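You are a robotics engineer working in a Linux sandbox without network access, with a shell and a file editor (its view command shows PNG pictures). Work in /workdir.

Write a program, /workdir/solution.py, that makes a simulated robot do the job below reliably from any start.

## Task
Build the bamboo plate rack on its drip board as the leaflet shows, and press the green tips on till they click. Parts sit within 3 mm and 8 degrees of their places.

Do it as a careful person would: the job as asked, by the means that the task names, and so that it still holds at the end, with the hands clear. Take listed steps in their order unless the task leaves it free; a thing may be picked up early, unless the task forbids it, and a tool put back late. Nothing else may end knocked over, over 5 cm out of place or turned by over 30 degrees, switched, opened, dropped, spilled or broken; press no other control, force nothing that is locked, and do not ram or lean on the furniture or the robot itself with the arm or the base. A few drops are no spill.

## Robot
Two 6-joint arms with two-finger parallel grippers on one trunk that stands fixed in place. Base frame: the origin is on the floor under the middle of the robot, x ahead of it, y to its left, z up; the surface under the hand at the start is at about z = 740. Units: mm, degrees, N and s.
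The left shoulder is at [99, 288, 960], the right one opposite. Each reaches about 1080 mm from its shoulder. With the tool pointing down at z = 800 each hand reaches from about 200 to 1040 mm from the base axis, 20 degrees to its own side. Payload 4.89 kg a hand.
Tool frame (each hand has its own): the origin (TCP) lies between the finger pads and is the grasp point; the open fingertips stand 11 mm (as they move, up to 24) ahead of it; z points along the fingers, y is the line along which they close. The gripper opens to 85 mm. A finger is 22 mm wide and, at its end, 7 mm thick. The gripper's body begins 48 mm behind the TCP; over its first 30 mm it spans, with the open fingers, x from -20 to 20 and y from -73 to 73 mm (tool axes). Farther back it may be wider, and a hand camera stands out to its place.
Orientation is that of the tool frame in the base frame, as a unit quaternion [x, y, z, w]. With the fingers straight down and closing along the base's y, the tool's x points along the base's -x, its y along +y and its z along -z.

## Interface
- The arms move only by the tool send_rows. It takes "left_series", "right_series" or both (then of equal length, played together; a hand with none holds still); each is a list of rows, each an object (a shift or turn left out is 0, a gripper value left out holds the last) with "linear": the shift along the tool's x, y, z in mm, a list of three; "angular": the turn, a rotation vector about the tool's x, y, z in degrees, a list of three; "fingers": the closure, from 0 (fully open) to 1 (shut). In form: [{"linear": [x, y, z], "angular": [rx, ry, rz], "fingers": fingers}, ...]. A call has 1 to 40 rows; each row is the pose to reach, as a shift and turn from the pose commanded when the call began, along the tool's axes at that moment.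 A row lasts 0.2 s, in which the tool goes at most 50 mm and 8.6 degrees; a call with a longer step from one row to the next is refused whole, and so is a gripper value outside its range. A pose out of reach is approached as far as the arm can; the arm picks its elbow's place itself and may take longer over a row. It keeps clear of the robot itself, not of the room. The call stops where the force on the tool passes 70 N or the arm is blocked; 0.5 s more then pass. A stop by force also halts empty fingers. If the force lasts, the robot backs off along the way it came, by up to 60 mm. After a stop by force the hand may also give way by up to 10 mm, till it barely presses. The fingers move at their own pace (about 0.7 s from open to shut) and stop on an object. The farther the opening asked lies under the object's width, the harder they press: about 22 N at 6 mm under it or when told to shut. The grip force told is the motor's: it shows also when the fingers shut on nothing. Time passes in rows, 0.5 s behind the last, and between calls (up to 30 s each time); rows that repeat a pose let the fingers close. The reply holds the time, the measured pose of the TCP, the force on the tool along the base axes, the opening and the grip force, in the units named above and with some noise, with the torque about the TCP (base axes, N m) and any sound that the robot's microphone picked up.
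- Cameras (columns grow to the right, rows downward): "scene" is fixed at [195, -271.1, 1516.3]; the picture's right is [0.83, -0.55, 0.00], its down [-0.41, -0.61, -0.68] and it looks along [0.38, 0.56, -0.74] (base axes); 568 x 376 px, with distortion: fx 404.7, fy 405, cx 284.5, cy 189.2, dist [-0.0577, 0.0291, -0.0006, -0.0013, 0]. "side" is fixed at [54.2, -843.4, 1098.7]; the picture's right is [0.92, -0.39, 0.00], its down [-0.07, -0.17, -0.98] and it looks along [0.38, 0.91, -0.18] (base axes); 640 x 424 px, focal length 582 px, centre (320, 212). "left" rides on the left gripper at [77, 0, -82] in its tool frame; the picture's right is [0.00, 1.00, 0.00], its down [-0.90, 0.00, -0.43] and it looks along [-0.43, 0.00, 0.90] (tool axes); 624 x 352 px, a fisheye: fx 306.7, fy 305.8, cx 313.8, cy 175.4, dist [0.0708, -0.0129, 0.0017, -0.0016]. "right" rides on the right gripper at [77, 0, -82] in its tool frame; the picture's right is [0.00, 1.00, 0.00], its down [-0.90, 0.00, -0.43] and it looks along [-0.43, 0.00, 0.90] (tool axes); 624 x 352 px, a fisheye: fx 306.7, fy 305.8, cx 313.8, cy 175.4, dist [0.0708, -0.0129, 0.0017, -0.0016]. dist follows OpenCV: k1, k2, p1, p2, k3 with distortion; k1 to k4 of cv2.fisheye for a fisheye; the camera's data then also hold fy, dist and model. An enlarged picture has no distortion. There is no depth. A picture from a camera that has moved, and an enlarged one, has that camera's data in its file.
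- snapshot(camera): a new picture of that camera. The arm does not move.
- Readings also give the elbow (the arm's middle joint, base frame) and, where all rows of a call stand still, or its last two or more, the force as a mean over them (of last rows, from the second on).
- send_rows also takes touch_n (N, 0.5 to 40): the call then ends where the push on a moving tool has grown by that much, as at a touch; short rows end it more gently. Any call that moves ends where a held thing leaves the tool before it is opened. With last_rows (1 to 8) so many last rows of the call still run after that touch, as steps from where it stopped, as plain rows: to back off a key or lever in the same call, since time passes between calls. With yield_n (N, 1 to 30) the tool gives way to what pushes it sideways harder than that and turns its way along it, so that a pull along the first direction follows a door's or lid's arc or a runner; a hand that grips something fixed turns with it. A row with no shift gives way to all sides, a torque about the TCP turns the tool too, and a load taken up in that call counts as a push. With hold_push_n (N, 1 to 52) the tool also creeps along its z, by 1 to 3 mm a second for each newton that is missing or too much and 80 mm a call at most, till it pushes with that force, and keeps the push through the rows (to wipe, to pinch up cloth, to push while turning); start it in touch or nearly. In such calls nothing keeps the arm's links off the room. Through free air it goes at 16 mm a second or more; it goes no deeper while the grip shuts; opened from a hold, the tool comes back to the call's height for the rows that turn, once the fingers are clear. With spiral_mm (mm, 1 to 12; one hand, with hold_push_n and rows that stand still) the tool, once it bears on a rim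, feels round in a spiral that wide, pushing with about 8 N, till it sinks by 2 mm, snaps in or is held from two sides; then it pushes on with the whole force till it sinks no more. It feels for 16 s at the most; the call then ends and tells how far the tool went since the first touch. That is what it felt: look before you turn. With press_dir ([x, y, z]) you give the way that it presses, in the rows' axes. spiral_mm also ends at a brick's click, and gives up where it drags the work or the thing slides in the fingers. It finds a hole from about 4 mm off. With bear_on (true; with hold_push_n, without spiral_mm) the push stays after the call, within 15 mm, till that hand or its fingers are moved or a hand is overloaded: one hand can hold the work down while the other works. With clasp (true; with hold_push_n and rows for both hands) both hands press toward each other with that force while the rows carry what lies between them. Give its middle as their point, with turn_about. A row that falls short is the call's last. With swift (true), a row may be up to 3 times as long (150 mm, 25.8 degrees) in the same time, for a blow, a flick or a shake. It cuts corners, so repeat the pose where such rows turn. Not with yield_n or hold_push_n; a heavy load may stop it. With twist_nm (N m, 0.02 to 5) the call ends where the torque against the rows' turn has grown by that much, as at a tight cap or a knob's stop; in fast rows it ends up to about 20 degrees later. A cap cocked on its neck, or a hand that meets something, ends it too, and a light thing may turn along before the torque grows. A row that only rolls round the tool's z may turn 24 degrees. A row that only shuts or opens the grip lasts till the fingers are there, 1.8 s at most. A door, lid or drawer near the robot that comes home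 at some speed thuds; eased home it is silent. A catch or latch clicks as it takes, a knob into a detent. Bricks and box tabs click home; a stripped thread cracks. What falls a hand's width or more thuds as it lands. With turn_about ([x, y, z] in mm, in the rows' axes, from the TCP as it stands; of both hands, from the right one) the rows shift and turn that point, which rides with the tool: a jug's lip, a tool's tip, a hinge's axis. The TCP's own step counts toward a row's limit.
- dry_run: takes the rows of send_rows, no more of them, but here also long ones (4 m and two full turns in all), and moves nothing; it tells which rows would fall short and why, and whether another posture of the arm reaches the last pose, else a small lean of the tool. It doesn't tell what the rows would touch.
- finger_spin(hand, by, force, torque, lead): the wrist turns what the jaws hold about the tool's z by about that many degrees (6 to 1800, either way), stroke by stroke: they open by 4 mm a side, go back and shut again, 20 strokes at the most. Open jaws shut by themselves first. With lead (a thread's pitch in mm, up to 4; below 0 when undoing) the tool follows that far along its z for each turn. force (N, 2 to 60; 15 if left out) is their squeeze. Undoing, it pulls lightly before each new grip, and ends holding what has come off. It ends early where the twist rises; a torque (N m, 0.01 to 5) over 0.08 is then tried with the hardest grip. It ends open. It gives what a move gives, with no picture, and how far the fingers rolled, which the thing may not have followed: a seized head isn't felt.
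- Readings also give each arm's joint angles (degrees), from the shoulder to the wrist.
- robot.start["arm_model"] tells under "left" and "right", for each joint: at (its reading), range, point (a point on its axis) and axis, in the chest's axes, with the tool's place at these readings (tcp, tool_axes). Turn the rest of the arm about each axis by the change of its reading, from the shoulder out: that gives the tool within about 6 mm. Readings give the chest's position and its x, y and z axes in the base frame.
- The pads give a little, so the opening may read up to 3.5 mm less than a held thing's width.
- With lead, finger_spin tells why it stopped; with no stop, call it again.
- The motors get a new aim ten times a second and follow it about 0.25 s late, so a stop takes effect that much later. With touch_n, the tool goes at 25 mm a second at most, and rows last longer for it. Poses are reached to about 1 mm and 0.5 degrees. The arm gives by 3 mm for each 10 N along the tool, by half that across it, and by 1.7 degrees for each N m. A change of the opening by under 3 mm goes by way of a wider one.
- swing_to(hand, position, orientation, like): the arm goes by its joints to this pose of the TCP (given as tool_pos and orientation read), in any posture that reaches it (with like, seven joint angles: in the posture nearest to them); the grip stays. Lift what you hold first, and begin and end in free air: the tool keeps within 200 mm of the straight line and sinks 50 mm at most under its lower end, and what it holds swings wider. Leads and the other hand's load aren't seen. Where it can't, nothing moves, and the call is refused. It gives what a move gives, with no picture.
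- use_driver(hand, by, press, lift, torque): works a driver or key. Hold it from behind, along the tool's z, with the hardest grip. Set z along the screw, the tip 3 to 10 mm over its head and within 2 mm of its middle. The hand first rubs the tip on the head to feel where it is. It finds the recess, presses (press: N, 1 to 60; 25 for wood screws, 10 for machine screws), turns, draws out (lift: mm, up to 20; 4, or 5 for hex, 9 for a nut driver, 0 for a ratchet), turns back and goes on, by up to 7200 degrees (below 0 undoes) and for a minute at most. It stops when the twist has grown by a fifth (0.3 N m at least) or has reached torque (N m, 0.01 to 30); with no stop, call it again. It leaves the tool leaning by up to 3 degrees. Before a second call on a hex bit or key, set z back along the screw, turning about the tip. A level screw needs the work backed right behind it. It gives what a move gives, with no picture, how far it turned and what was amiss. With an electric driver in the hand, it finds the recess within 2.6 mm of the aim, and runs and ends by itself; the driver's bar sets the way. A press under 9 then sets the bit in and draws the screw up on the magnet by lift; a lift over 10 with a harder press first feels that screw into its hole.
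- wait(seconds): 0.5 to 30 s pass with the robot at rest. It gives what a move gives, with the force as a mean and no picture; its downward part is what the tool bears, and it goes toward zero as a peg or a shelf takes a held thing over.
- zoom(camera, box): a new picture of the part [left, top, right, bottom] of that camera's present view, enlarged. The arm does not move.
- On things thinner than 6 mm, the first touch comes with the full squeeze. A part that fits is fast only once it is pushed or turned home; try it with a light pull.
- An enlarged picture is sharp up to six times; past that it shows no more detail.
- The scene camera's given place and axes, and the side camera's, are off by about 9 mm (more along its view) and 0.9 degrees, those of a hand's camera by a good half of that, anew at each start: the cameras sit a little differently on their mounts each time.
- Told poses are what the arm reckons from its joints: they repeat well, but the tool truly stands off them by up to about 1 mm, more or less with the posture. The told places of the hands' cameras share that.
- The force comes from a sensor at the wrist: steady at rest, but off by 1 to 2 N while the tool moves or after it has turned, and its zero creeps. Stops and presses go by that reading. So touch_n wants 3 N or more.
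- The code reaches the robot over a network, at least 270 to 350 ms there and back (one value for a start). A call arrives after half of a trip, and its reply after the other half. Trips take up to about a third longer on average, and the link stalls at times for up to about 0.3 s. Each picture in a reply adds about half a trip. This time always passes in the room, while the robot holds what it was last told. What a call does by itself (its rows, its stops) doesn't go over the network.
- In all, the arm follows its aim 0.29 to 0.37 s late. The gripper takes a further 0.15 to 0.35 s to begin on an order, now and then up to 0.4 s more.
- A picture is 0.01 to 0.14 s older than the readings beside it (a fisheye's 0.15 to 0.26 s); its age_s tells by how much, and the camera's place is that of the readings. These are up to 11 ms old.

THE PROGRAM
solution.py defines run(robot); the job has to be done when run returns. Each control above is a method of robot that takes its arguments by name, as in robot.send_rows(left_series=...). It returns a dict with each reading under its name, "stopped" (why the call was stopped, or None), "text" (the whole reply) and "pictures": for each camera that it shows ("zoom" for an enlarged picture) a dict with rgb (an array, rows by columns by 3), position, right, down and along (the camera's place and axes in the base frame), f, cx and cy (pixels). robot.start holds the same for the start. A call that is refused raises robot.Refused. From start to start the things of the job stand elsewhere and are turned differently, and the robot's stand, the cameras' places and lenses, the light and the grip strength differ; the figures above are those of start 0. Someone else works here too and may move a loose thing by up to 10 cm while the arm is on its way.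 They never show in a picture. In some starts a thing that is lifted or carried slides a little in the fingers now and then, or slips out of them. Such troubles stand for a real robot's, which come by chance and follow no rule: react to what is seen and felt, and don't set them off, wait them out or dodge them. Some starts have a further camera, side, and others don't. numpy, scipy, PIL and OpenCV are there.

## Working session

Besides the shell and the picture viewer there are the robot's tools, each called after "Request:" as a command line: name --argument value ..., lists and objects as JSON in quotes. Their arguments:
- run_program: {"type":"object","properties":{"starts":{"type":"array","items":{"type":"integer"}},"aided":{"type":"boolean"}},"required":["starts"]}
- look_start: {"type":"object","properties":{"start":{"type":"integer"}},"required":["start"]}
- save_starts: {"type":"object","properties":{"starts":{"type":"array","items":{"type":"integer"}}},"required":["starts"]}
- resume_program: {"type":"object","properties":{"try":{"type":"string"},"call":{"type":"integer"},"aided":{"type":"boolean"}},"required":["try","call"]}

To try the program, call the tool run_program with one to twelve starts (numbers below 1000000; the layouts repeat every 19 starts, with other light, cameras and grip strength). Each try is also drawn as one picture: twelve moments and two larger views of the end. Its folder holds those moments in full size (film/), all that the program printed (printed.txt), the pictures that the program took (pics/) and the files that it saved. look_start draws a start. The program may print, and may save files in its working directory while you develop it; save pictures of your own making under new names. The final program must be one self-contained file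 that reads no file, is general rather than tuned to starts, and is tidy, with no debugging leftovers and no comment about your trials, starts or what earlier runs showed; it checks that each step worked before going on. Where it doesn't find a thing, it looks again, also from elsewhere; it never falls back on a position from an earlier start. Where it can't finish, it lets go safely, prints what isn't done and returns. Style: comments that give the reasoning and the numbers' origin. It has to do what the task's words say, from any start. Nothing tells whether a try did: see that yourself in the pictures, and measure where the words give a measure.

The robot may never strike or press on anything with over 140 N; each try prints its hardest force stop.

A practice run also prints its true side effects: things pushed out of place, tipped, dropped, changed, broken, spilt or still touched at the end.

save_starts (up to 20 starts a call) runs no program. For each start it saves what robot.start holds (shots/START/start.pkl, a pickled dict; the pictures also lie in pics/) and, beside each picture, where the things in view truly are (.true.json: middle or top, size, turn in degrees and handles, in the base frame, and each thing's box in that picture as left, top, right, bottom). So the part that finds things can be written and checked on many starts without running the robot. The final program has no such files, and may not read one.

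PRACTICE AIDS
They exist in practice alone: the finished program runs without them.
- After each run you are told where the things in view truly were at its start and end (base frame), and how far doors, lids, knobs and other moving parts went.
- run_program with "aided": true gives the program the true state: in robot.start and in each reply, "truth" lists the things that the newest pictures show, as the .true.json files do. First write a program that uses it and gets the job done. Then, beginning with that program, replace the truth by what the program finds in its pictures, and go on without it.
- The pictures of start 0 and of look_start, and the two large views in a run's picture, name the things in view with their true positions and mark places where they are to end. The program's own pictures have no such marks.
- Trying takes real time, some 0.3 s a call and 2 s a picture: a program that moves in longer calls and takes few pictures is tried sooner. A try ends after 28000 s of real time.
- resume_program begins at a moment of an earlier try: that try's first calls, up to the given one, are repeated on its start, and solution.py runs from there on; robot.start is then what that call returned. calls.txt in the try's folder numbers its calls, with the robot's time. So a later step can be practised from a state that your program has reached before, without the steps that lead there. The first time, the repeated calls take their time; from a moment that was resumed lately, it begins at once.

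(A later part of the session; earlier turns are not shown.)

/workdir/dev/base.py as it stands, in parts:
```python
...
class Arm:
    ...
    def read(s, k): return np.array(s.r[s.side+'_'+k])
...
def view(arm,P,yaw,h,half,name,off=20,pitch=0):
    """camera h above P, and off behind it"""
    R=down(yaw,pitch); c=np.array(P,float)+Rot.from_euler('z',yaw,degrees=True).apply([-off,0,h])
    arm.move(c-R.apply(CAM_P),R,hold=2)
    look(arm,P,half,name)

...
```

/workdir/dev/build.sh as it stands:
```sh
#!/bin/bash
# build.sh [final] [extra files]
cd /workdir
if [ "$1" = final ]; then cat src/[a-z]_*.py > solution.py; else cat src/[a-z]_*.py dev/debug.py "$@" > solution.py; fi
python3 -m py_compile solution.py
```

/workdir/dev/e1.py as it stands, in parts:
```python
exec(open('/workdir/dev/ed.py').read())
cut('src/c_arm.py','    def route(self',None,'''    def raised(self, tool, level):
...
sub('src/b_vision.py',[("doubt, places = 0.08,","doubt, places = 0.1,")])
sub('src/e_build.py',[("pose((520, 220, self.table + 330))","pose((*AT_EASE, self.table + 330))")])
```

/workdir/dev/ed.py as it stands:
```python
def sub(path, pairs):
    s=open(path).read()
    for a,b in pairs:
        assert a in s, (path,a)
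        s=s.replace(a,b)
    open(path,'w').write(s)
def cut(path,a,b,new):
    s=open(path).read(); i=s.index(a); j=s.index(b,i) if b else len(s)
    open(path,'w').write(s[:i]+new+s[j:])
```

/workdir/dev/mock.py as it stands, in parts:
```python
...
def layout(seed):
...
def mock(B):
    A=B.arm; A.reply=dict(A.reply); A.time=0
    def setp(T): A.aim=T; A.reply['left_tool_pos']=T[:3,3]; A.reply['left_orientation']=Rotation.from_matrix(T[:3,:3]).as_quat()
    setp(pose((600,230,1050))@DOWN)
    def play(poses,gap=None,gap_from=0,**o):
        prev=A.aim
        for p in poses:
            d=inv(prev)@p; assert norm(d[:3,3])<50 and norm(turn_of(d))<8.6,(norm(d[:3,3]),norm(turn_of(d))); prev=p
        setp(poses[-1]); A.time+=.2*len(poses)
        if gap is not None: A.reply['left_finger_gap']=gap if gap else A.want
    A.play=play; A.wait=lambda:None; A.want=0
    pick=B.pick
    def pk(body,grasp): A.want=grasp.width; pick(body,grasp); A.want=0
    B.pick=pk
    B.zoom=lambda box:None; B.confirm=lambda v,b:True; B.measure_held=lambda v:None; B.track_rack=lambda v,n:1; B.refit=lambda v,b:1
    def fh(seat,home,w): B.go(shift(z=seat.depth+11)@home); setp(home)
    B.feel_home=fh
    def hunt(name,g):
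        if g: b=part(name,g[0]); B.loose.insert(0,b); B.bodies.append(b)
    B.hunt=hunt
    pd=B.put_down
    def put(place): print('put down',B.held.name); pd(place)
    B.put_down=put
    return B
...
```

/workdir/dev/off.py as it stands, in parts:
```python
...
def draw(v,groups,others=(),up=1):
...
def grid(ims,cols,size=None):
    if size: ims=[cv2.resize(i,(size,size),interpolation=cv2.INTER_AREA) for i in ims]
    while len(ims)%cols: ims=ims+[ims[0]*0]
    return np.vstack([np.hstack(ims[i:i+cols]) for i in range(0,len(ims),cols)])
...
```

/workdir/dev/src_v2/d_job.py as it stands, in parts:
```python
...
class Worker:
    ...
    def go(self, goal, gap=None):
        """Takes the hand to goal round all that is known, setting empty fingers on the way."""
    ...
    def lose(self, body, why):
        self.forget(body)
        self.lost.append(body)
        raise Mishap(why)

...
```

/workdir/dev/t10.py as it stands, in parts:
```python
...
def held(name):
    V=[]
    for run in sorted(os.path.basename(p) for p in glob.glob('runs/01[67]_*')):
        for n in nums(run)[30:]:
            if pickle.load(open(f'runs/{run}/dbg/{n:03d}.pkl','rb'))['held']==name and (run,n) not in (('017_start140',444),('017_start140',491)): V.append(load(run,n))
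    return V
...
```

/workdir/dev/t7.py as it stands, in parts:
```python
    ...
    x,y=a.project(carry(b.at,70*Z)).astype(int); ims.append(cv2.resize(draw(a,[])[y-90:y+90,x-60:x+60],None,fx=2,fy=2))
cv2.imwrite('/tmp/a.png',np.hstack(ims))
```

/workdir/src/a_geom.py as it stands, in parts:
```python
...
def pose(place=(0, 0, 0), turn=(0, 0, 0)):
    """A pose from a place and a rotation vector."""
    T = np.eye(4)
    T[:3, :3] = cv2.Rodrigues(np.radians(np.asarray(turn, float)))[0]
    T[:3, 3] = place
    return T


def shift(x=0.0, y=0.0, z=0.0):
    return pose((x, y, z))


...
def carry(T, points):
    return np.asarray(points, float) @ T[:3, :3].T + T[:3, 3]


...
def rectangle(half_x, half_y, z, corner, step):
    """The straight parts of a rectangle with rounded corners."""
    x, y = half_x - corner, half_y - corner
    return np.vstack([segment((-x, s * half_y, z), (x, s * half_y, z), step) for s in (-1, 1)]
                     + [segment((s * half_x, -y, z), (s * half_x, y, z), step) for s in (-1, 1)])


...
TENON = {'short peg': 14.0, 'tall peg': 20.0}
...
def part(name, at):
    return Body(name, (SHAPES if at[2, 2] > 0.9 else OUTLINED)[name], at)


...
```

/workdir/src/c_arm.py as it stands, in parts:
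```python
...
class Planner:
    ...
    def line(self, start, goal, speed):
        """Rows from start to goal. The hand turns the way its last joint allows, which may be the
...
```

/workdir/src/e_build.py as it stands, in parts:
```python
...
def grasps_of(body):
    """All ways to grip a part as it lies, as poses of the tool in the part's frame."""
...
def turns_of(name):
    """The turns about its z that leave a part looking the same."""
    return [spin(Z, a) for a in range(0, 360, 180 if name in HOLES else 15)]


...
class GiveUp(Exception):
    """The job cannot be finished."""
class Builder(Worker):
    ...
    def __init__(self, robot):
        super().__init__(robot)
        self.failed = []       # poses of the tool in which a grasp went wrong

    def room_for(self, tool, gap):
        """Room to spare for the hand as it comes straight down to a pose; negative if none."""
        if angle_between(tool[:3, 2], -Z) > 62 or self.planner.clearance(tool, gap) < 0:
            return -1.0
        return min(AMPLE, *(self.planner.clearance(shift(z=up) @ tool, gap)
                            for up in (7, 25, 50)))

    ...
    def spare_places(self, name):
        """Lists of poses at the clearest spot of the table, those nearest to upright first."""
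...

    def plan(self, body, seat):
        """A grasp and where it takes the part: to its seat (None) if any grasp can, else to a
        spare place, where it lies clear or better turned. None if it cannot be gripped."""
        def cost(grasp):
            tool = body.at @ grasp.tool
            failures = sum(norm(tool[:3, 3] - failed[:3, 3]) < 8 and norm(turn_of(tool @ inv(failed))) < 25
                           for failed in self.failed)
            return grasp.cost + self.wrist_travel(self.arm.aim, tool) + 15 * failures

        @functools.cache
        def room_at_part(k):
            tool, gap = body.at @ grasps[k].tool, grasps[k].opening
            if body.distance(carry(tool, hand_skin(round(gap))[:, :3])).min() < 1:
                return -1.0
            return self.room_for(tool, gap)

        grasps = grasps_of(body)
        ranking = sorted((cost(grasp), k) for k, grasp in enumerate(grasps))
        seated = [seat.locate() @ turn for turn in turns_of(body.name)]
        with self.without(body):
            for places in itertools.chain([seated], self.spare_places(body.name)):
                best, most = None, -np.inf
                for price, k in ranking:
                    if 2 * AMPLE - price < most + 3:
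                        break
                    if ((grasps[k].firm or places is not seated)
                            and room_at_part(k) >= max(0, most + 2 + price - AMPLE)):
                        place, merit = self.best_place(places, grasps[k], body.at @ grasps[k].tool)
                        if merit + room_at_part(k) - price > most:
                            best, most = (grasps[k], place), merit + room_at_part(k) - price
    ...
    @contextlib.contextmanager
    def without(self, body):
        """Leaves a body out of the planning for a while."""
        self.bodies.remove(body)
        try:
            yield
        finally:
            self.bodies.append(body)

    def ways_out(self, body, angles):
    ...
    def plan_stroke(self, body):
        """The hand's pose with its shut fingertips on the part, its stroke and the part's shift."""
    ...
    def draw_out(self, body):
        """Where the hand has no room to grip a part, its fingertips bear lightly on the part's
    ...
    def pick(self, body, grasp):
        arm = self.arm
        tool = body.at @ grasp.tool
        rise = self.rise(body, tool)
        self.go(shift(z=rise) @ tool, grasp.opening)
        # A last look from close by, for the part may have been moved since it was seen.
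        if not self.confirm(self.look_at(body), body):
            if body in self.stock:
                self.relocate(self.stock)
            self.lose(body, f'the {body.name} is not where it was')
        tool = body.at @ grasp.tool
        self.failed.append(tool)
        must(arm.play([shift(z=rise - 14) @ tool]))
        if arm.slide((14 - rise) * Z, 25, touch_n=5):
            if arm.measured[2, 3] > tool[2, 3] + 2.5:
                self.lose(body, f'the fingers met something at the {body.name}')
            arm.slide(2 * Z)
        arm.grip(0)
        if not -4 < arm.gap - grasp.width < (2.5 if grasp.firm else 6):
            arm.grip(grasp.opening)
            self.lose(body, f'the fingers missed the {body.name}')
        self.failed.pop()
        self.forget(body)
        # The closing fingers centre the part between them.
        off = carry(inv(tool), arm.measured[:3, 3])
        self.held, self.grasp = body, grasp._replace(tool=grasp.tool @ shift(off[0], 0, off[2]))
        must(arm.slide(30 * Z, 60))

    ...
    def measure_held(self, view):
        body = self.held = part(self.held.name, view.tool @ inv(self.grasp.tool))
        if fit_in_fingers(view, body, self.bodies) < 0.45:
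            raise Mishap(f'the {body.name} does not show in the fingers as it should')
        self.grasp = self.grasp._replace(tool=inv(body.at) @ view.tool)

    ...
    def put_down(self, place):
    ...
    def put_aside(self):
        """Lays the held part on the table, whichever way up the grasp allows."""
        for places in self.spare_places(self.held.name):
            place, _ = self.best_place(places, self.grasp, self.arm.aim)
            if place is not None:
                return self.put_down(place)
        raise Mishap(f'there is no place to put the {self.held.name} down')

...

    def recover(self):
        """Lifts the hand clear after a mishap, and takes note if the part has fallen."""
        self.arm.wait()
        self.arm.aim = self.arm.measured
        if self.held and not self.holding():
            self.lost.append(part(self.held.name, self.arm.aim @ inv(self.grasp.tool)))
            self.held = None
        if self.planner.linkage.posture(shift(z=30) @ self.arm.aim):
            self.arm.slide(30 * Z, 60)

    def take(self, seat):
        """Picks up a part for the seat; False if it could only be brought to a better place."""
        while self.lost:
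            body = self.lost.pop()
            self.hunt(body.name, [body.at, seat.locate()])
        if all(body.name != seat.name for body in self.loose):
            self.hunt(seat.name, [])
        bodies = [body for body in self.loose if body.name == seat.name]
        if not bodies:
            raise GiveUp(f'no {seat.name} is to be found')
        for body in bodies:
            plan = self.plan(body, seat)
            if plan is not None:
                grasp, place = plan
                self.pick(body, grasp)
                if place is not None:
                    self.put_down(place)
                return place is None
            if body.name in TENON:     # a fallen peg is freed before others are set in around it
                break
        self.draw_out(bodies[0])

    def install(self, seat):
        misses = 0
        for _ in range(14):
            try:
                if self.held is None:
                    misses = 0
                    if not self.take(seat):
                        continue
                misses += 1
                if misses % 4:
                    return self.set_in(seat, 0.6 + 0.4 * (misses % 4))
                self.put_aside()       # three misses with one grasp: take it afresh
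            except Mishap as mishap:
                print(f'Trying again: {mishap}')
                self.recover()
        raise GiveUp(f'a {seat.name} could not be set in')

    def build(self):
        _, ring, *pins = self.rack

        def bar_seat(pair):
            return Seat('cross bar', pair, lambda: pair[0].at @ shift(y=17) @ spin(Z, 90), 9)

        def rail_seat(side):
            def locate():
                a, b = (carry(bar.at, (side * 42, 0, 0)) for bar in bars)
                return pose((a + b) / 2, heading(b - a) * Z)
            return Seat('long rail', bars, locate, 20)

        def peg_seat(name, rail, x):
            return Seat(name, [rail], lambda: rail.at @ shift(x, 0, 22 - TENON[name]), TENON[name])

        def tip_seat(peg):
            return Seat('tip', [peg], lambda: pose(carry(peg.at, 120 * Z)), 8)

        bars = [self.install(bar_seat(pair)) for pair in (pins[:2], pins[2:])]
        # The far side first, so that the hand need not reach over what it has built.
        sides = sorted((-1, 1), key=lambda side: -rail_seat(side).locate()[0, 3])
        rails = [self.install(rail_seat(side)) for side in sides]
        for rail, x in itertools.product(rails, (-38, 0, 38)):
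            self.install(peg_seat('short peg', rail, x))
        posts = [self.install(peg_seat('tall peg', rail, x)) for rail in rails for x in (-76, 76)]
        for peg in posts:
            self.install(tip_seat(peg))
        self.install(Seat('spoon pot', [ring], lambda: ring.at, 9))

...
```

```bash
cd /workdir && cat > dev/e2.py <<'E'
exec(open('/workdir/dev/ed.py').read())
f='src/e_build.py'
sub(f,[('''    def plan(self, body, seat):
        """A grasp and where it takes the part: to its seat (None) if any grasp can, else to a
        spare place, where it lies clear or better turned. None if it cannot be gripped."""
''','''    def plan(self, body, seated):
        """A grasp and where it takes the part: to one of the seated poses (None) if any grasp can,
        else to a spare place, where it lies clear or better turned. None if it cannot be gripped."""
'''),
('''        seated = [seat.locate() @ turn for turn in turns_of(body.name)]
        with self.without(body):
            for places in itertools.chain([seated], self.spare_places(body.name)):
''','''        with self.supposing(gone=[body]):
            for places in filter(None, itertools.chain([seated], self.spare_places(body.name))):
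'''),
('''    def without(self, body):
        """Leaves a body out of the planning for a while."""
        self.bodies.remove(body)
        try:
            yield
        finally:
            self.bodies.append(body)
''','''    def supposing(self, gone=(), added=()):
        """For a while, plans as if some bodies were gone and others were there."""
        present = list(self.bodies)
        self.bodies[:] = [body for body in (*present, *added) if body not in gone]
        try:
            yield
        finally:
            self.bodies[:] = present
'''),
("with self.without(body):","with self.supposing(gone=[body]):"),
('''        self.held, self.grasp = body, grasp._replace(tool=grasp.tool @ shift(off[0], 0, off[2]))
''','''        self.held, self.as_picked = body, grasp.tool @ shift(off[0], 0, off[2])
        self.grasp = grasp._replace(tool=self.as_picked)
'''),
("body = self.held = part(self.held.name, view.tool @ inv(self.grasp.tool))","body = self.held = part(self.held.name, view.tool @ inv(self.as_picked))"),
('''        self.failed = []       # poses of the tool in which a grasp went wrong
''','''        self.failed = []       # poses of the tool in which a grasp went wrong
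        self.as_picked = None  # the tool's pose in the frame of the held part when it was gripped
'''),
])
cut(f,'    def take(self, seat):','    def install(','''    def find_lost(self, *places):
        while self.lost:
            body = self.lost.pop()
            self.hunt(body.name, [body.at, *places])

    def fetch(self, bodies, seated):
        """Picks up one of the parts; False if it could only be brought to a better place."""
        for body in bodies:
            plan = self.plan(body, seated)
            if plan is not None:
                grasp, place = plan
                self.pick(body, grasp)
                if place is not None:
                    self.put_down(place)
                return place is None
            if body.name in TENON:     # a fallen peg is freed before others are set in around it
                break
        self.draw_out(bodies[0])

    def take(self, seat):
        self.find_lost(seat.locate())
        if all(body.name != seat.name for body in self.loose):
            self.hunt(seat.name, [])
        bodies = [body for body in self.loose if body.name == seat.name]
        if not bodies:
            raise GiveUp(f'no {seat.name} is to be found')
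        return self.fetch(bodies, [seat.locate() @ turn for turn in turns_of(seat.name)])

    def clear_around(self, pegs):
        """Brings into the open those loose parts that the pegs, once they stand, would shut in."""
        def shut_in(body):
            with self.supposing(gone=[body], added=pegs):
                return not any(self.room_for(body.at @ grasp.tool, grasp.opening) > 3
                               for grasp in grasps_of(body))

        for _ in range(10):
            try:
                if self.held is not None:
                    self.put_aside()
                self.find_lost()
                bodies = [body for body in self.loose if body not in self.stock and shut_in(body)]
                if not bodies:
                    return
                self.fetch(bodies, [])
            except Mishap as mishap:
                self.recover(mishap)

''')
sub(f,[('''                print(f'Trying again: {mishap}')
                self.recover()
''','''                self.recover(mishap)
'''),
('''    def recover(self):
        """Lifts the hand clear after a mishap, and takes note if the part has fallen."""
''','''    def recover(self, mishap):
        """Lifts the hand clear after a mishap, and takes note if the part has fallen."""
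        print(f'Trying again: {mishap}')
'''),
('''                if self.held is None:
                    misses = 0
''','''                if self.held is not None and self.held.name != seat.name:
                    self.put_aside()
                if self.held is None:
                    misses = 0
'''),
('''        for rail, x in itertools.product(rails, (-38, 0, 38)):
            self.install(peg_seat('short peg', rail, x))
        posts = [self.install(peg_seat('tall peg', rail, x)) for rail in rails for x in (-76, 76)]
        for peg in posts:
''','''        shorts = [peg_seat('short peg', rail, x) for rail in rails for x in (-38, 0, 38)]
        talls = [peg_seat('tall peg', rail, x) for rail in rails for x in (-76, 76)]
        self.clear_around(filled(shorts + talls) + filled(map(tip_seat, filled(talls))))
        for seat in shorts:
            self.install(seat)
        for peg in [self.install(seat) for seat in talls]:
'''),
('''        bars = [self.install(bar_seat''','''        def filled(seats):
            return [part(seat.name, seat.locate()) for seat in seats]

        bars = [self.install(bar_seat'''),
])
sub('dev/mock.py',[("    pd=B.put_down\n","""    def draw(body):
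        with B.supposing(gone=[body]): tool,stroke,way=B.plan_stroke(body)
        B.go(shift(z=15)@tool,0); setp(pose(stroke+15*Z)@tool); body.at=pose(way)@body.at; B.lose(body,'drawn '+body.name)
    B.draw_out=draw
    pd=B.put_down
""")])
E
python3 dev/e2.py
export OMP_NUM_THREADS=1 OPENBLAS_NUM_THREADS=1; (timeout 570 python3 dev/mock.py 1,6,7,12,31,14,15,16,17,18,19,36,37,38,39,40,41,42,43,44,45,46 > /tmp/m0.txt 2>&1 & timeout 570 python3 dev/mock.py 50 80 > /tmp/m1.txt 2>&1; wait); cat /tmp/m0.txt /tmp/m1.txt
```

```text
1 ok 19s {'put down tip': 2}
6 ok 21s {'put down tip': 1}
7 ok 19s {'put down tip': 2}
12 ok 18s {'put down cross bar': 1, 'put down tip': 1}
31 ok 19s {'put down tip': 2}
14 FAIL a cross bar could not be set in cross bar[248. 261.]|-25 mat[623. 330.] board[69. 14.]|-84 59s {'the cross bar is out of the reach of the fingers': 14}
15 FAIL a cross bar could not be set in cross bar[238. 244.]|133 mat[722. 330.] board[32. 10.]|-93 38s {'the cross bar is out of the reach of the fingers': 14}
16 ok 15s {'put down cross bar': 1}
17 ok 17s {'put down cross bar': 1}
18 ok 23s {'put down cross bar': 1, 'put down tip': 1}
19 ok 17s {'put down tip': 1}
36 ok 24s {'put down tip': 1}
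37 ok 17s {'put down cross bar': 1}
38 ok 19s 
39 ok 53s {'the tip is out of the reach of the fingers': 10}
40 ok 25s {'put down tip': 1}
41 ok 71s {'the tip is out of the reach of the fingers': 10}
42 ok 14s 
43 ok 32s {'put down tip': 2}
44 ok 13s 
45 ok 23s {'put down spoon pot': 1}
50 ok 72s {'the tip is out of the reach of the fingers': 10}
51 ok 20s {'drawn tip': 1}
52 ok 80s {'put down cross bar': 2, 'the tip is out of the reach of the fingers': 10}
53 ok 18s 
54 ok 17s 
55 ok 17s 
56 ok 20s 
57 ok 30s {'put down cross bar': 1, 'put down spoon pot': 1}
58 ok 27s {'put down cross bar': 1, 'put down spoon pot': 1}
59 ok 18s 
60 FAIL a cross bar could not be set in cross bar[250. 203.]|9 mat[623. 229.] board[39.  1.]|-99 58s {'the cross bar is out of the reach of the fingers': 14}
61 ok 15s 
62 ok 15s 
63 ok 16s {'put down cross bar': 1, 'put down long rail': 1}
64 ok 16s {'put down long rail': 1}
65 ok 22s 
66 ok 16s {'put down cross bar': 1}
67 ok 16s {'put down cross bar': 1}
68 ok 75s {'put down cross bar': 1, 'the tip is out of the reach of the fingers': 10}
```

```bash
cd /workdir && python3 - <<'E'
exec(open('/workdir/dev/ed.py').read())
sub('src/e_build.py',[("with self.supposing(gone=[body], added=pegs):","with self.supposing(gone=[body, *self.stock[1:]], added=pegs):")])
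E
cat > dev/t16.py <<'E'
__name__='x'; exec(open('/workdir/dev/mock.py').read())
def top(B,title=''):
    im=np.full((400,450,3),255,np.uint8)
    def px(p): p=carry(inv(B.mat),p); return np.c_[(350-p[:,1])*.6,(330-p[:,0])*.6].astype(np.int32)
    cv2.line(im,(15,0),(15,400),(0,0,0),2); cv2.rectangle(im,(int(696*.6),int(155*.6)),(450,int(505*.6)),(0,0,0),1)
    for b in B.bodies[1:]: cv2.polylines(im,[cv2.convexHull(px(b.skin))],True,(0,160,0) if b.name in('tip','spoon pot') else (0,90,200) if b in B.loose else (90,90,90),1)
    cv2.putText(im,title,(200,390),0,.5,(0,0,255)); return im
if len(sys.argv)>1: cv2.imwrite('/tmp/a.png',grid([top(layout(int(s)),s) for s in sys.argv[1:]],2))
E
python3 dev/t16.py 14 15 60 33
```

```text
(no output)
```

View /tmp/a.png

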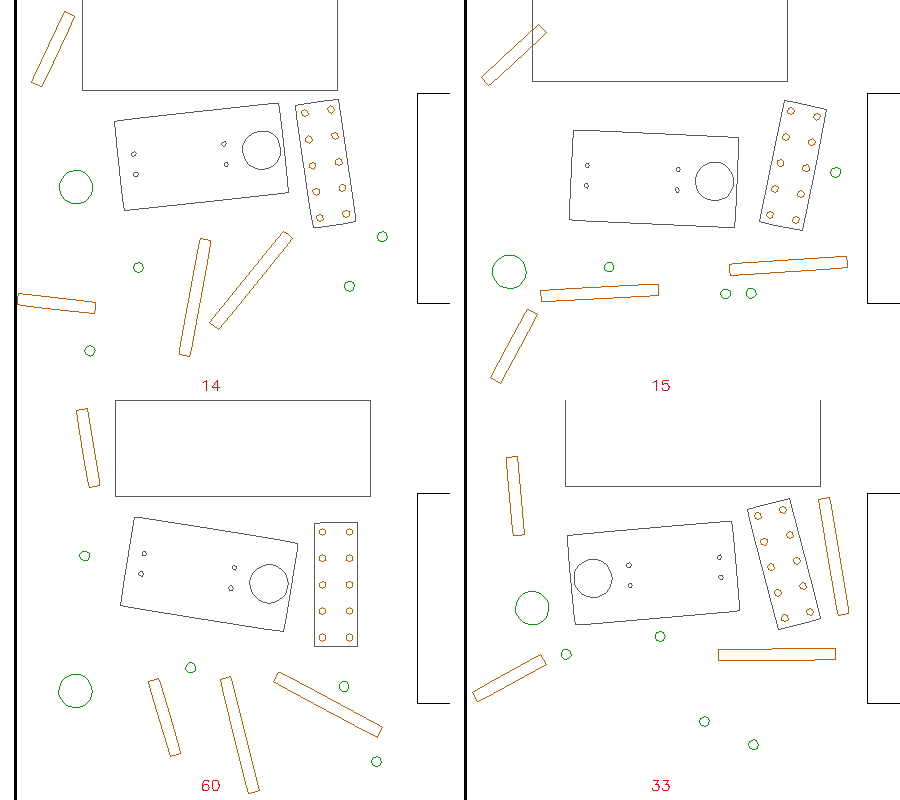

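```bash
cd /workdir
dev/build.sh
```

```text
(no output)
```

Request:
run_program --starts '[154,155,157,160,163,165,166,167,169,170]' --aided true

```text
start 154: the program ran to its end; ended at 1093 s after 494 calls; force stops 0; side effects: none; picture: runs/019_start154/film.png
truly, at the start (base frame, mm): drip board middle [698.0, 232.0, 750.0], turned -90.0 degrees; cross bar middle [430.0, 476.0, 750.0], turned 15.0 degrees; long rail middle [575.0, 230.0, 751.0], turned -80.0 degrees; cross bar middle [729.0, 438.0, 750.0], turned 150.0 degrees; long rail middle [814.0, 150.0, 751.0], turned -86.0 degrees; short peg middle [592.0, 47.0, 790.0], turned -94.0 degrees; short peg middle [589.0, 3.0, 790.0], turned -94.0 degrees; short peg middle [636.0, 44.0, 790.0], turned -94.0 degrees; short peg middle [633.0, 0.0, 790.0], turned -94.0 degrees; short peg middle [680.0, 41.0, 790.0], turned -94.0 degrees; short peg middle [677.0, -3.0, 790.0], turned -94.0 degrees; tall peg middle [724.0, 38.0, 808.0], turned -94.0 degrees; tall peg middle [721.0, -6.0, 808.0], turned -94.0 degrees; tall peg middle [768.0, 35.0, 808.0], turned -94.0 degrees; tall peg middle [765.0, -9.0, 808.0], turned -94.0 degrees; spoon pot middle [607.0, 442.0, 783.0], turned 63.0 degrees
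truly, at the end (base frame, mm): drip board middle [698.0, 232.0, 750.0], turned -90.0 degrees; cross bar middle [698.0, 344.0, 761.0], turned 0.0 degrees; long rail middle [740.0, 268.0, 762.0], turned -90.0 degrees; cross bar middle [698.0, 192.0, 761.0], turned 179.0 degrees; long rail middle [656.0, 268.0, 762.0], turned 90.0 degrees; short peg middle [740.0, 306.0, 799.0], turned -66.0 degrees; short peg middle [740.0, 268.0, 799.0], turned -90.0 degrees; short peg middle [740.0, 230.0, 799.0], turned -90.0 degrees; short peg middle [656.0, 307.0, 799.0], turned -90.0 degrees; short peg middle [656.0, 268.0, 799.0], turned -105.0 degrees; short peg middle [656.0, 231.0, 799.0], turned -76.0 degrees; tall peg middle [741.0, 343.0, 817.0], turned -95.0 degrees; tall peg middle [740.0, 191.0, 817.0], turned -90.0 degrees; tall peg middle [657.0, 344.0, 817.0], turned -90.0 degrees; tall peg middle [656.0, 192.0, 817.0], turned -90.0 degrees; spoon pot middle [698.0, 131.0, 793.0], turned 64.0 degrees
stopped in row 1 (left hand): the held thing left the tool
stopped in row 1 (left hand): the held thing left the tool
The rack is built.
 real 1944s cpu 178s

start 155: the program ran to its end; ended at 830 s after 409 calls; force stops 0; side effects: none; picture: runs/019_start155/film.png
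truly, at the start (base frame, mm): drip board middle [660.0, 252.0, 750.0], turned -93.0 degrees; cross bar middle [733.0, 476.0, 750.0], turned 160.0 degrees; long rail middle [388.0, 183.0, 751.0], turned 142.0 degrees; cross bar middle [779.0, 309.0, 750.0], turned 85.0 degrees; long rail middle [537.0, 239.0, 751.0], turned -84.0 degrees; short peg middle [554.0, 77.0, 790.0], turned -90.0 degrees; short peg middle [554.0, 33.0, 790.0], turned -90.0 degrees; short peg middle [598.0, 78.0, 790.0], turned -90.0 degrees; short peg middle [598.0, 34.0, 790.0], turned -90.0 degrees; short peg middle [641.0, 78.0, 790.0], turned -90.0 degrees; short peg middle [642.0, 34.0, 790.0], turned -90.0 degrees; tall peg middle [685.0, 78.0, 808.0], turned -90.0 degrees; tall peg middle [686.0, 34.0, 808.0], turned -90.0 degrees; tall peg middle [729.0, 78.0, 808.0], turned -90.0 degrees; tall peg middle [730.0, 34.0, 808.0], turned -90.0 degrees; spoon pot middle [486.0, 405.0, 783.0], turned 105.0 degrees
truly, at the end (base frame, mm): drip board middle [660.0, 252.0, 750.0], turned -93.0 degrees; cross bar middle [658.0, 212.0, 761.0], turned 177.0 degrees; long rail middle [621.0, 290.0, 762.0], turned 87.0 degrees; cross bar middle [667.0, 363.0, 761.0], turned 176.0 degrees; long rail middle [705.0, 285.0, 762.0], turned -93.0 degrees; short peg middle [707.0, 323.0, 799.0], turned -93.0 degrees; short peg middle [705.0, 285.0, 799.0], turned -94.0 degrees; short peg middle [702.0, 247.0, 799.0], turned -94.0 degrees; short peg middle [623.0, 328.0, 799.0], turned -93.0 degrees; short peg middle [621.0, 290.0, 799.0], turned -108.0 degrees; short peg middle [618.0, 253.0, 799.0], turned -48.0 degrees; tall peg middle [709.0, 361.0, 817.0], turned -153.0 degrees; tall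 peg middle [700.0, 209.0, 817.0], turned -93.0 degrees; tall peg middle [626.0, 366.0, 817.0], turned -126.0 degrees; tall peg middle [616.0, 214.0, 817.0], turned -94.0 degrees; spoon pot middle [655.0, 151.0, 793.0], turned 101.0 degrees
The rack is built.
 real 1619s cpu 118s

start 157: the program ran to its end; ended at 923 s after 427 calls; force stops 0; side effects: none; picture: runs/019_start157/film.png
truly, at the start (base frame, mm): drip board middle [687.0, 262.0, 750.0], turned -94.0 degrees; cross bar middle [485.0, 440.0, 750.0], turned -54.0 degrees; long rail middle [436.0, -32.0, 751.0], turned 81.0 degrees; cross bar middle [747.0, 483.0, 750.0], turned 143.0 degrees; long rail middle [544.0, 247.0, 751.0], turned -90.0 degrees; short peg middle [569.0, 82.0, 790.0], turned -90.0 degrees; short peg middle [569.0, 38.0, 790.0], turned -90.0 degrees; short peg middle [613.0, 82.0, 790.0], turned -90.0 degrees; short peg middle [613.0, 38.0, 790.0], turned -90.0 degrees; short peg middle [657.0, 82.0, 790.0], turned -90.0 degrees; short peg middle [657.0, 38.0, 790.0], turned -90.0 degrees; tall peg middle [701.0, 82.0, 808.0], turned -90.0 degrees; tall peg middle [701.0, 38.0, 808.0], turned -90.0 degrees; tall peg middle [745.0, 82.0, 808.0], turned -90.0 degrees; tall peg middle [745.0, 38.0, 808.0], turned -90.0 degrees; spoon pot middle [465.0, 258.0, 783.0], turned -37.0 degrees
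truly, at the end (base frame, mm): drip board middle [687.0, 262.0, 750.0], turned -94.0 degrees; cross bar middle [695.0, 374.0, 761.0], turned -4.0 degrees; long rail middle [648.0, 301.0, 762.0], turned 86.0 degrees; cross bar middle [685.0, 223.0, 761.0], turned 176.0 degrees; long rail middle [732.0, 296.0, 762.0], turned -94.0 degrees; short peg middle [735.0, 334.0, 799.0], turned -94.0 degrees; short peg middle [732.0, 296.0, 799.0], turned -94.0 degrees; short peg middle [730.0, 258.0, 799.0], turned -94.0 degrees; short peg middle [650.0, 339.0, 799.0], turned -94.0 degrees; short peg middle [648.0, 301.0, 799.0], turned -108.0 degrees; short peg middle [646.0, 263.0, 799.0], turned -63.0 degrees; tall peg middle [737.0, 372.0, 817.0], turned -154.0 degrees; tall peg middle [727.0, 220.0, 817.0], turned -94.0 degrees; tall peg middle [653.0, 377.0, 817.0], turned -94.0 degrees; tall peg middle [642.0, 225.0, 817.0], turned -94.0 degrees; spoon pot middle [680.0, 161.0, 793.0], turned -86.0 degrees
the place of the long rail was not where it had been
the place of the long rail was not where it had been
the place of the long rail was not where it had been
The rack is built.
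 real 1731s cpu 132s

start 160: the program ran to its end; ended at 905 s after 435 calls; force stops 0; side effects: none; picture: runs/019_start160/film.png
truly, at the start (base frame, mm): drip board middle [670.0, 280.0, 750.0], turned -90.0 degrees; cross bar middle [705.0, 487.0, 750.0], turned -173.0 degrees; long rail middle [421.0, 283.0, 751.0], turned -47.0 degrees; cross bar middle [448.0, 519.0, 750.0], turned 159.0 degrees; long rail middle [533.0, 340.0, 751.0], turned -98.0 degrees; short peg middle [602.0, 102.0, 790.0], turned -91.0 degrees; short peg middle [601.0, 58.0, 790.0], turned -91.0 degrees; short peg middle [646.0, 101.0, 790.0], turned -91.0 degrees; short peg middle [645.0, 57.0, 790.0], turned -91.0 degrees; short peg middle [690.0, 100.0, 790.0], turned -91.0 degrees; short peg middle [689.0, 56.0, 790.0], turned -91.0 degrees; tall peg middle [734.0, 99.0, 808.0], turned -91.0 degrees; tall peg middle [733.0, 55.0, 808.0], turned -91.0 degrees; tall peg middle [778.0, 98.0, 808.0], turned -91.0 degrees; tall peg middle [777.0, 54.0, 808.0], turned -91.0 degrees; spoon pot middle [450.0, 431.0, 783.0], turned 38.0 degrees
truly, at the end (base frame, mm): drip board middle [670.0, 280.0, 750.0], turned -90.0 degrees; cross bar middle [670.0, 240.0, 761.0], turned 180.0 degrees; long rail middle [628.0, 316.0, 762.0], turned -90.0 degrees; cross bar middle [670.0, 392.0, 761.0], turned 180.0 degrees; long rail middle [712.0, 316.0, 762.0], turned -90.0 degrees; short peg middle [712.0, 354.0, 799.0], turned -90.0 degrees; short peg middle [713.0, 316.0, 799.0], turned -90.0 degrees; short peg middle [712.0, 278.0, 799.0], turned -90.0 degrees; short peg middle [629.0, 354.0, 799.0], turned -90.0 degrees; short peg middle [628.0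, 316.0, 799.0], turned -105.0 degrees; short peg middle [628.0, 278.0, 799.0], turned -135.0 degrees; tall peg middle [713.0, 392.0, 817.0], turned -90.0 degrees; tall peg middle [712.0, 240.0, 817.0], turned -90.0 degrees; tall peg middle [629.0, 392.0, 817.0], turned -113.0 degrees; tall peg middle [628.0, 240.0, 817.0], turned -72.0 degrees; spoon pot middle [670.0, 179.0, 793.0], turned 52.0 degrees
stopped in row 1 (left hand): the held thing left the tool
The rack is built.
 real 1650s cpu 133s

start 163: the program ran to its end; ended at 851 s after 405 calls; force stops 0; side effects: none; picture: runs/019_start163/film.png
truly, at the start (base frame, mm): drip board middle [707.0, 244.0, 750.0], turned -88.0 degrees; cross bar middle [699.0, 415.0, 750.0], turned -2.0 degrees; long rail middle [490.0, 356.0, 751.0], turned 9.0 degrees; cross bar middle [490.0, 437.0, 750.0], turned 165.0 degrees; long rail middle [414.0, 208.0, 751.0], turned 75.0 degrees; short peg middle [551.0, -11.0, 790.0], turned -80.0 degrees; short peg middle [559.0, -55.0, 790.0], turned -80.0 degrees; short peg middle [595.0, -4.0, 790.0], turned -80.0 degrees; short peg middle [602.0, -47.0, 790.0], turned -80.0 degrees; short peg middle [638.0, 4.0, 790.0], turned -80.0 degrees; short peg middle [646.0, -39.0, 790.0], turned -80.0 degrees; tall peg middle [681.0, 12.0, 808.0], turned -80.0 degrees; tall peg middle [689.0, -31.0, 808.0], turned -80.0 degrees; tall peg middle [725.0, 20.0, 808.0], turned -80.0 degrees; tall peg middle [732.0, -24.0, 808.0], turned -80.0 degrees; spoon pot middle [612.0, 483.0, 783.0], turned 65.0 degrees
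truly, at the end (base frame, mm): drip board middle [707.0, 244.0, 750.0], turned -88.0 degrees; cross bar middle [708.0, 204.0, 761.0], turned 3.0 degrees; long rail middle [747.0, 282.0, 762.0], turned 92.0 degrees; cross bar middle [702.0, 355.0, 761.0], turned -177.0 degrees; long rail middle [663.0, 277.0, 762.0], turned 92.0 degrees; short peg middle [746.0, 320.0, 799.0], turned -73.0 degrees; short peg middle [747.0, 282.0, 799.0], turned -73.0 degrees; short peg middle [749.0, 244.0, 799.0], turned -51.0 degrees; short peg middle [661.0, 315.0, 799.0], turned -73.0 degrees; short peg middle [663.0, 277.0, 799.0], turned -69.0 degrees; short peg middle [665.0, 239.0, 799.0], turned -72.0 degrees; tall peg middle [744.0, 358.0, 817.0], turned -97.0 degrees; tall peg middle [750.0, 206.0, 817.0], turned -68.0 degrees; tall peg middle [660.0, 353.0, 817.0], turned -72.0 degrees; tall peg middle [666.0, 202.0, 817.0], turned -76.0 degrees; spoon pot middle [711.0, 143.0, 793.0], turned 68.0 degrees
The rack is built.
 real 1649s cpu 100s

start 165: the program ran to its end; ended at 1817 s after 771 calls; force stops 0; side effects: none; picture: runs/019_start165/film.png
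truly, at the start (base frame, mm): drip board middle [770.0, 278.0, 750.0], turned -88.0 degrees; cross bar middle [561.0, 551.0, 750.0], turned 23.0 degrees; long rail middle [512.0, 360.0, 751.0], turned 75.0 degrees; cross bar middle [778.0, 488.0, 750.0], turned -46.0 degrees; long rail middle [605.0, 289.0, 751.0], turned -110.0 degrees; short peg middle [576.0, 88.0, 790.0], turned -90.0 degrees; short peg middle [576.0, 44.0, 790.0], turned -90.0 degrees; short peg middle [620.0, 88.0, 790.0], turned -90.0 degrees; short peg middle [620.0, 44.0, 790.0], turned -90.0 degrees; short peg middle [664.0, 87.0, 790.0], turned -90.0 degrees; short peg middle [664.0, 43.0, 790.0], turned -90.0 degrees; tall peg middle [708.0, 87.0, 808.0], turned -90.0 degrees; tall peg middle [708.0, 43.0, 808.0], turned -90.0 degrees; tall peg middle [752.0, 87.0, 808.0], turned -90.0 degrees; tall peg middle [752.0, 43.0, 808.0], turned -90.0 degrees; spoon pot middle [610.0, 469.0, 783.0], turned -2.0 degrees
truly, at the end (base frame, mm): drip board middle [770.0, 278.0, 750.0], turned -88.0 degrees; cross bar middle [765.0, 390.0, 761.0], turned 2.0 degrees; long rail middle [726.0, 313.0, 762.0], turned 92.0 degrees; cross bar middle [771.0, 238.0, 761.0], turned 2.0 degrees; long rail middle [810.0, 316.0, 762.0], turned -88.0 degrees; short peg middle [808.0, 354.0, 799.0], turned -88.0 degrees; short peg middle [809.0, 316.0, 799.0], turned -88.0 degrees; short peg middle [811.0, 278.0, 799.0], turned -88.0 degrees; short peg middle [725.0, 350.0, 799.0], turned -62.0 degrees; short peg middle [726.0, 312.0, 799.0], turned -103.0 degrees; short peg middle [727.0, 275.0, 799.0], turned -73.0 degrees; tall peg middle [807.0, 392.0, 817.0], turned -62.0 degrees; tall peg middle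 [855.0, 213.0, 746.0], turned 0.0 degrees; tall peg middle [813.0, 240.0, 817.0], turned -88.0 degrees; tall peg middle [723.0, 388.0, 817.0], turned -88.0 degrees; spoon pot middle [610.0, 469.0, 783.0], turned -2.0 degrees
stopped in row 16 (left hand): the held thing left the tool
Stopped: no tall peg is to be found
 real 2600s cpu 335s

start 166: the program ran to its end; ended at 838 s after 419 calls; force stops 0; side effects: none; picture: runs/019_start166/film.png
truly, at the start (base frame, mm): drip board middle [695.0, 274.0, 750.0], turned -91.0 degrees; cross bar middle [742.0, 451.0, 750.0], turned 9.0 degrees; long rail middle [436.0, 172.0, 751.0], turned -177.0 degrees; cross bar middle [746.0, 526.0, 750.0], turned -180.0 degrees; long rail middle [477.0, 377.0, 751.0], turned 16.0 degrees; short peg middle [590.0, 88.0, 790.0], turned -87.0 degrees; short peg middle [593.0, 44.0, 790.0], turned -87.0 degrees; short peg middle [634.0, 90.0, 790.0], turned -87.0 degrees; short peg middle [637.0, 46.0, 790.0], turned -87.0 degrees; short peg middle [678.0, 92.0, 790.0], turned -87.0 degrees; short peg middle [681.0, 48.0, 790.0], turned -87.0 degrees; tall peg middle [722.0, 95.0, 808.0], turned -87.0 degrees; tall peg middle [724.0, 51.0, 808.0], turned -87.0 degrees; tall peg middle [766.0, 97.0, 808.0], turned -87.0 degrees; tall peg middle [768.0, 53.0, 808.0], turned -87.0 degrees; spoon pot middle [529.0, 484.0, 783.0], turned 116.0 degrees
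truly, at the end (base frame, mm): drip board middle [695.0, 274.0, 750.0], turned -91.0 degrees; cross bar middle [694.0, 235.0, 761.0], turned -1.0 degrees; long rail middle [653.0, 312.0, 762.0], turned -91.0 degrees; cross bar middle [696.0, 387.0, 761.0], turned 179.0 degrees; long rail middle [737.0, 310.0, 762.0], turned 89.0 degrees; short peg middle [738.0, 349.0, 799.0], turned -91.0 degrees; short peg middle [737.0, 310.0, 799.0], turned -91.0 degrees; short peg middle [736.0, 273.0, 799.0], turned -91.0 degrees; short peg middle [653.0, 350.0, 799.0], turned -90.0 degrees; short peg middle [653.0, 312.0, 799.0], turned -46.0 degrees; short peg middle [652.0, 274.0, 799.0], turned -76.0 degrees; tall peg middle [738.0, 386.0, 817.0], turned -90.0 degrees; tall peg middle [736.0, 234.0, 817.0], turned -90.0 degrees; tall peg middle [654.0, 388.0, 817.0], turned -91.0 degrees; tall peg middle [652.0, 236.0, 817.0], turned -90.0 degrees; spoon pot middle [694.0, 173.0, 793.0], turned 100.0 degrees
the tip is not where it was
The rack is built.
 real 1594s cpu 108s

start 167: the program ran to its end; ended at 807 s after 382 calls; force stops 0; side effects: none; picture: runs/019_start167/film.png
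truly, at the start (base frame, mm): drip board middle [681.0, 238.0, 750.0], turned -96.0 degrees; cross bar middle [745.0, 521.0, 750.0], turned 171.0 degrees; long rail middle [466.0, 345.0, 751.0], turned 116.0 degrees; cross bar middle [468.0, 478.0, 750.0], turned 5.0 degrees; long rail middle [544.0, 248.0, 751.0], turned -90.0 degrees; short peg middle [595.0, 50.0, 790.0], turned -104.0 degrees; short peg middle [584.0, 7.0, 790.0], turned -104.0 degrees; short peg middle [638.0, 39.0, 790.0], turned -104.0 degrees; short peg middle [627.0, -4.0, 790.0], turned -104.0 degrees; short peg middle [680.0, 28.0, 790.0], turned -104.0 degrees; short peg middle [670.0, -14.0, 790.0], turned -104.0 degrees; tall peg middle [723.0, 18.0, 808.0], turned -104.0 degrees; tall peg middle [712.0, -25.0, 808.0], turned -104.0 degrees; tall peg middle [766.0, 7.0, 808.0], turned -104.0 degrees; tall peg middle [755.0, -36.0, 808.0], turned -104.0 degrees; spoon pot middle [370.0, 198.0, 783.0], turned -121.0 degrees
truly, at the end (base frame, mm): drip board middle [681.0, 238.0, 750.0], turned -96.0 degrees; cross bar middle [677.0, 198.0, 761.0], turned 174.0 degrees; long rail middle [643.0, 277.0, 762.0], turned 84.0 degrees; cross bar middle [693.0, 349.0, 761.0], turned -6.0 degrees; long rail middle [727.0, 269.0, 762.0], turned -96.0 degrees; short peg middle [731.0, 307.0, 799.0], turned -111.0 degrees; short peg middle [727.0, 269.0, 799.0], turned -111.0 degrees; short peg middle [723.0, 231.0, 799.0], turned -111.0 degrees; short peg middle [647.0, 315.0, 799.0], turned -111.0 degrees; short peg middle [643.0, 278.0, 799.0], turned -111.0 degrees; short peg middle [639.0, 239.0, 799.0], turned -141.0 degrees; tall peg middle [736.0, 345.0, 817.0], turned -111.0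 degrees; tall peg middle [719.0, 193.0, 817.0], turned -112.0 degrees; tall peg middle [651.0, 353.0, 817.0], turned -112.0 degrees; tall peg middle [635.0, 202.0, 817.0], turned -112.0 degrees; spoon pot middle [670.0, 138.0, 793.0], turned -173.0 degrees
The rack is built.
 real 1637s cpu 107s

start 169: the program ran to its end; ended at 829 s after 412 calls; force stops 0; side effects: none; picture: runs/019_start169/film.png
truly, at the start (base frame, mm): drip board middle [701.0, 211.0, 750.0], turned -93.0 degrees; cross bar middle [681.0, 481.0, 750.0], turned -151.0 degrees; long rail middle [492.0, 322.0, 751.0], turned -95.0 degrees; cross bar middle [521.0, 482.0, 750.0], turned 25.0 degrees; long rail middle [560.0, 204.0, 751.0], turned -103.0 degrees; short peg middle [558.0, 31.0, 790.0], turned -93.0 degrees; short peg middle [556.0, -13.0, 790.0], turned -93.0 degrees; short peg middle [602.0, 29.0, 790.0], turned -93.0 degrees; short peg middle [600.0, -15.0, 790.0], turned -93.0 degrees; short peg middle [646.0, 27.0, 790.0], turned -93.0 degrees; short peg middle [644.0, -17.0, 790.0], turned -93.0 degrees; tall peg middle [690.0, 25.0, 808.0], turned -93.0 degrees; tall peg middle [688.0, -19.0, 808.0], turned -93.0 degrees; tall peg middle [734.0, 23.0, 808.0], turned -93.0 degrees; tall peg middle [732.0, -21.0, 808.0], turned -93.0 degrees; spoon pot middle [377.0, 182.0, 783.0], turned -67.0 degrees
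truly, at the end (base frame, mm): drip board middle [701.0, 211.0, 750.0], turned -93.0 degrees; cross bar middle [706.0, 323.0, 761.0], turned 178.0 degrees; long rail middle [660.0, 249.0, 762.0], turned -93.0 degrees; cross bar middle [698.0, 171.0, 761.0], turned -3.0 degrees; long rail middle [744.0, 246.0, 762.0], turned -93.0 degrees; short peg middle [746.0, 283.0, 799.0], turned -92.0 degrees; short peg middle [744.0, 246.0, 799.0], turned -93.0 degrees; short peg middle [742.0, 208.0, 799.0], turned -93.0 degrees; short peg middle [662.0, 287.0, 799.0], turned -93.0 degrees; short peg middle [660.0, 249.0, 799.0], turned -123.0 degrees; short peg middle [658.0, 211.0, 799.0], turned -47.0 degrees; tall peg middle [748.0, 321.0, 817.0], turned -93.0 degrees; tall peg middle [740.0, 169.0, 817.0], turned -93.0 degrees; tall peg middle [664.0, 325.0, 817.0], turned -92.0 degrees; tall peg middle [656.0, 173.0, 817.0], turned -93.0 degrees; spoon pot middle [377.0, 182.0, 783.0], turned -67.0 degrees
e tip is out of the reach of the fingers
the tip is out of the reach of the fingers
the tip is out of the reach of the fingers
the tip is out of the reach of the fingers
the tip is out of the reach of the fingers
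the tip is out of the reach of the fingers
the tip is out of the reach of the fingers
the tip is out of the reach of the fingers
the tip is out of the reach of the fingers
Stopped: a tip could not be set in
 real 1583s cpu 141s

start 170: the program ran to its end; ended at 831 s after 397 calls; force stops 0; side effects: none; picture: runs/019_start170/film.png
truly, at the start (base frame, mm): drip board middle [680.0, 212.0, 750.0], turned -87.0 degrees; cross bar middle [661.0, 411.0, 750.0], turned 23.0 degrees; long rail middle [386.0, 261.0, 751.0], turned 35.0 degrees; cross bar middle [786.0, 463.0, 750.0], turned 88.0 degrees; long rail middle [538.0, 253.0, 751.0], turned -74.0 degrees; short peg middle [609.0, 36.0, 790.0], turned -91.0 degrees; short peg middle [608.0, -8.0, 790.0], turned -91.0 degrees; short peg middle [653.0, 35.0, 790.0], turned -91.0 degrees; short peg middle [652.0, -9.0, 790.0], turned -91.0 degrees; short peg middle [697.0, 34.0, 790.0], turned -91.0 degrees; short peg middle [696.0, -10.0, 790.0], turned -91.0 degrees; tall peg middle [741.0, 34.0, 808.0], turned -91.0 degrees; tall peg middle [740.0, -10.0, 808.0], turned -91.0 degrees; tall peg middle [785.0, 33.0, 808.0], turned -91.0 degrees; tall peg middle [784.0, -11.0, 808.0], turned -91.0 degrees; spoon pot middle [496.0, 419.0, 783.0], turned -14.0 degrees
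truly, at the end (base frame, mm): drip board middle [680.0, 212.0, 750.0], turned -87.0 degrees; cross bar middle [675.0, 324.0, 761.0], turned -177.0 degrees; long rail middle [637.0, 246.0, 762.0], turned 93.0 degrees; cross bar middle [682.0, 172.0, 761.0], turned 3.0 degrees; long rail middle [720.0, 250.0, 762.0], turned -87.0 degrees; short peg middle [719.0, 288.0, 799.0], turned -87.0 degrees; short peg middle [720.0, 250.0, 799.0], turned -87.0 degrees; short peg middle [722.0, 213.0, 799.0], turned -87.0 degrees; short peg middle [635.0, 284.0, 799.0], turned -87.0 degrees; short peg middle [636.0, 246.0, 799.0], turned -102.0 degrees; short peg middle [638.0, 208.0, 799.0], turned -132.0 degrees; tall peg middle [717.0, 326.0, 817.0], turned -87.0 degrees; tall peg middle [724.0, 174.0, 817.0], turned -87.0 degrees; tall peg middle [633.0, 322.0, 817.0], turned -87.0 degrees; tall peg middle [641.0, 170.0, 817.0], turned -88.0 degrees; spoon pot middle [685.0, 111.0, 793.0], turned -10.0 degrees
The rack is built.
 real 1560s cpu 110s
```

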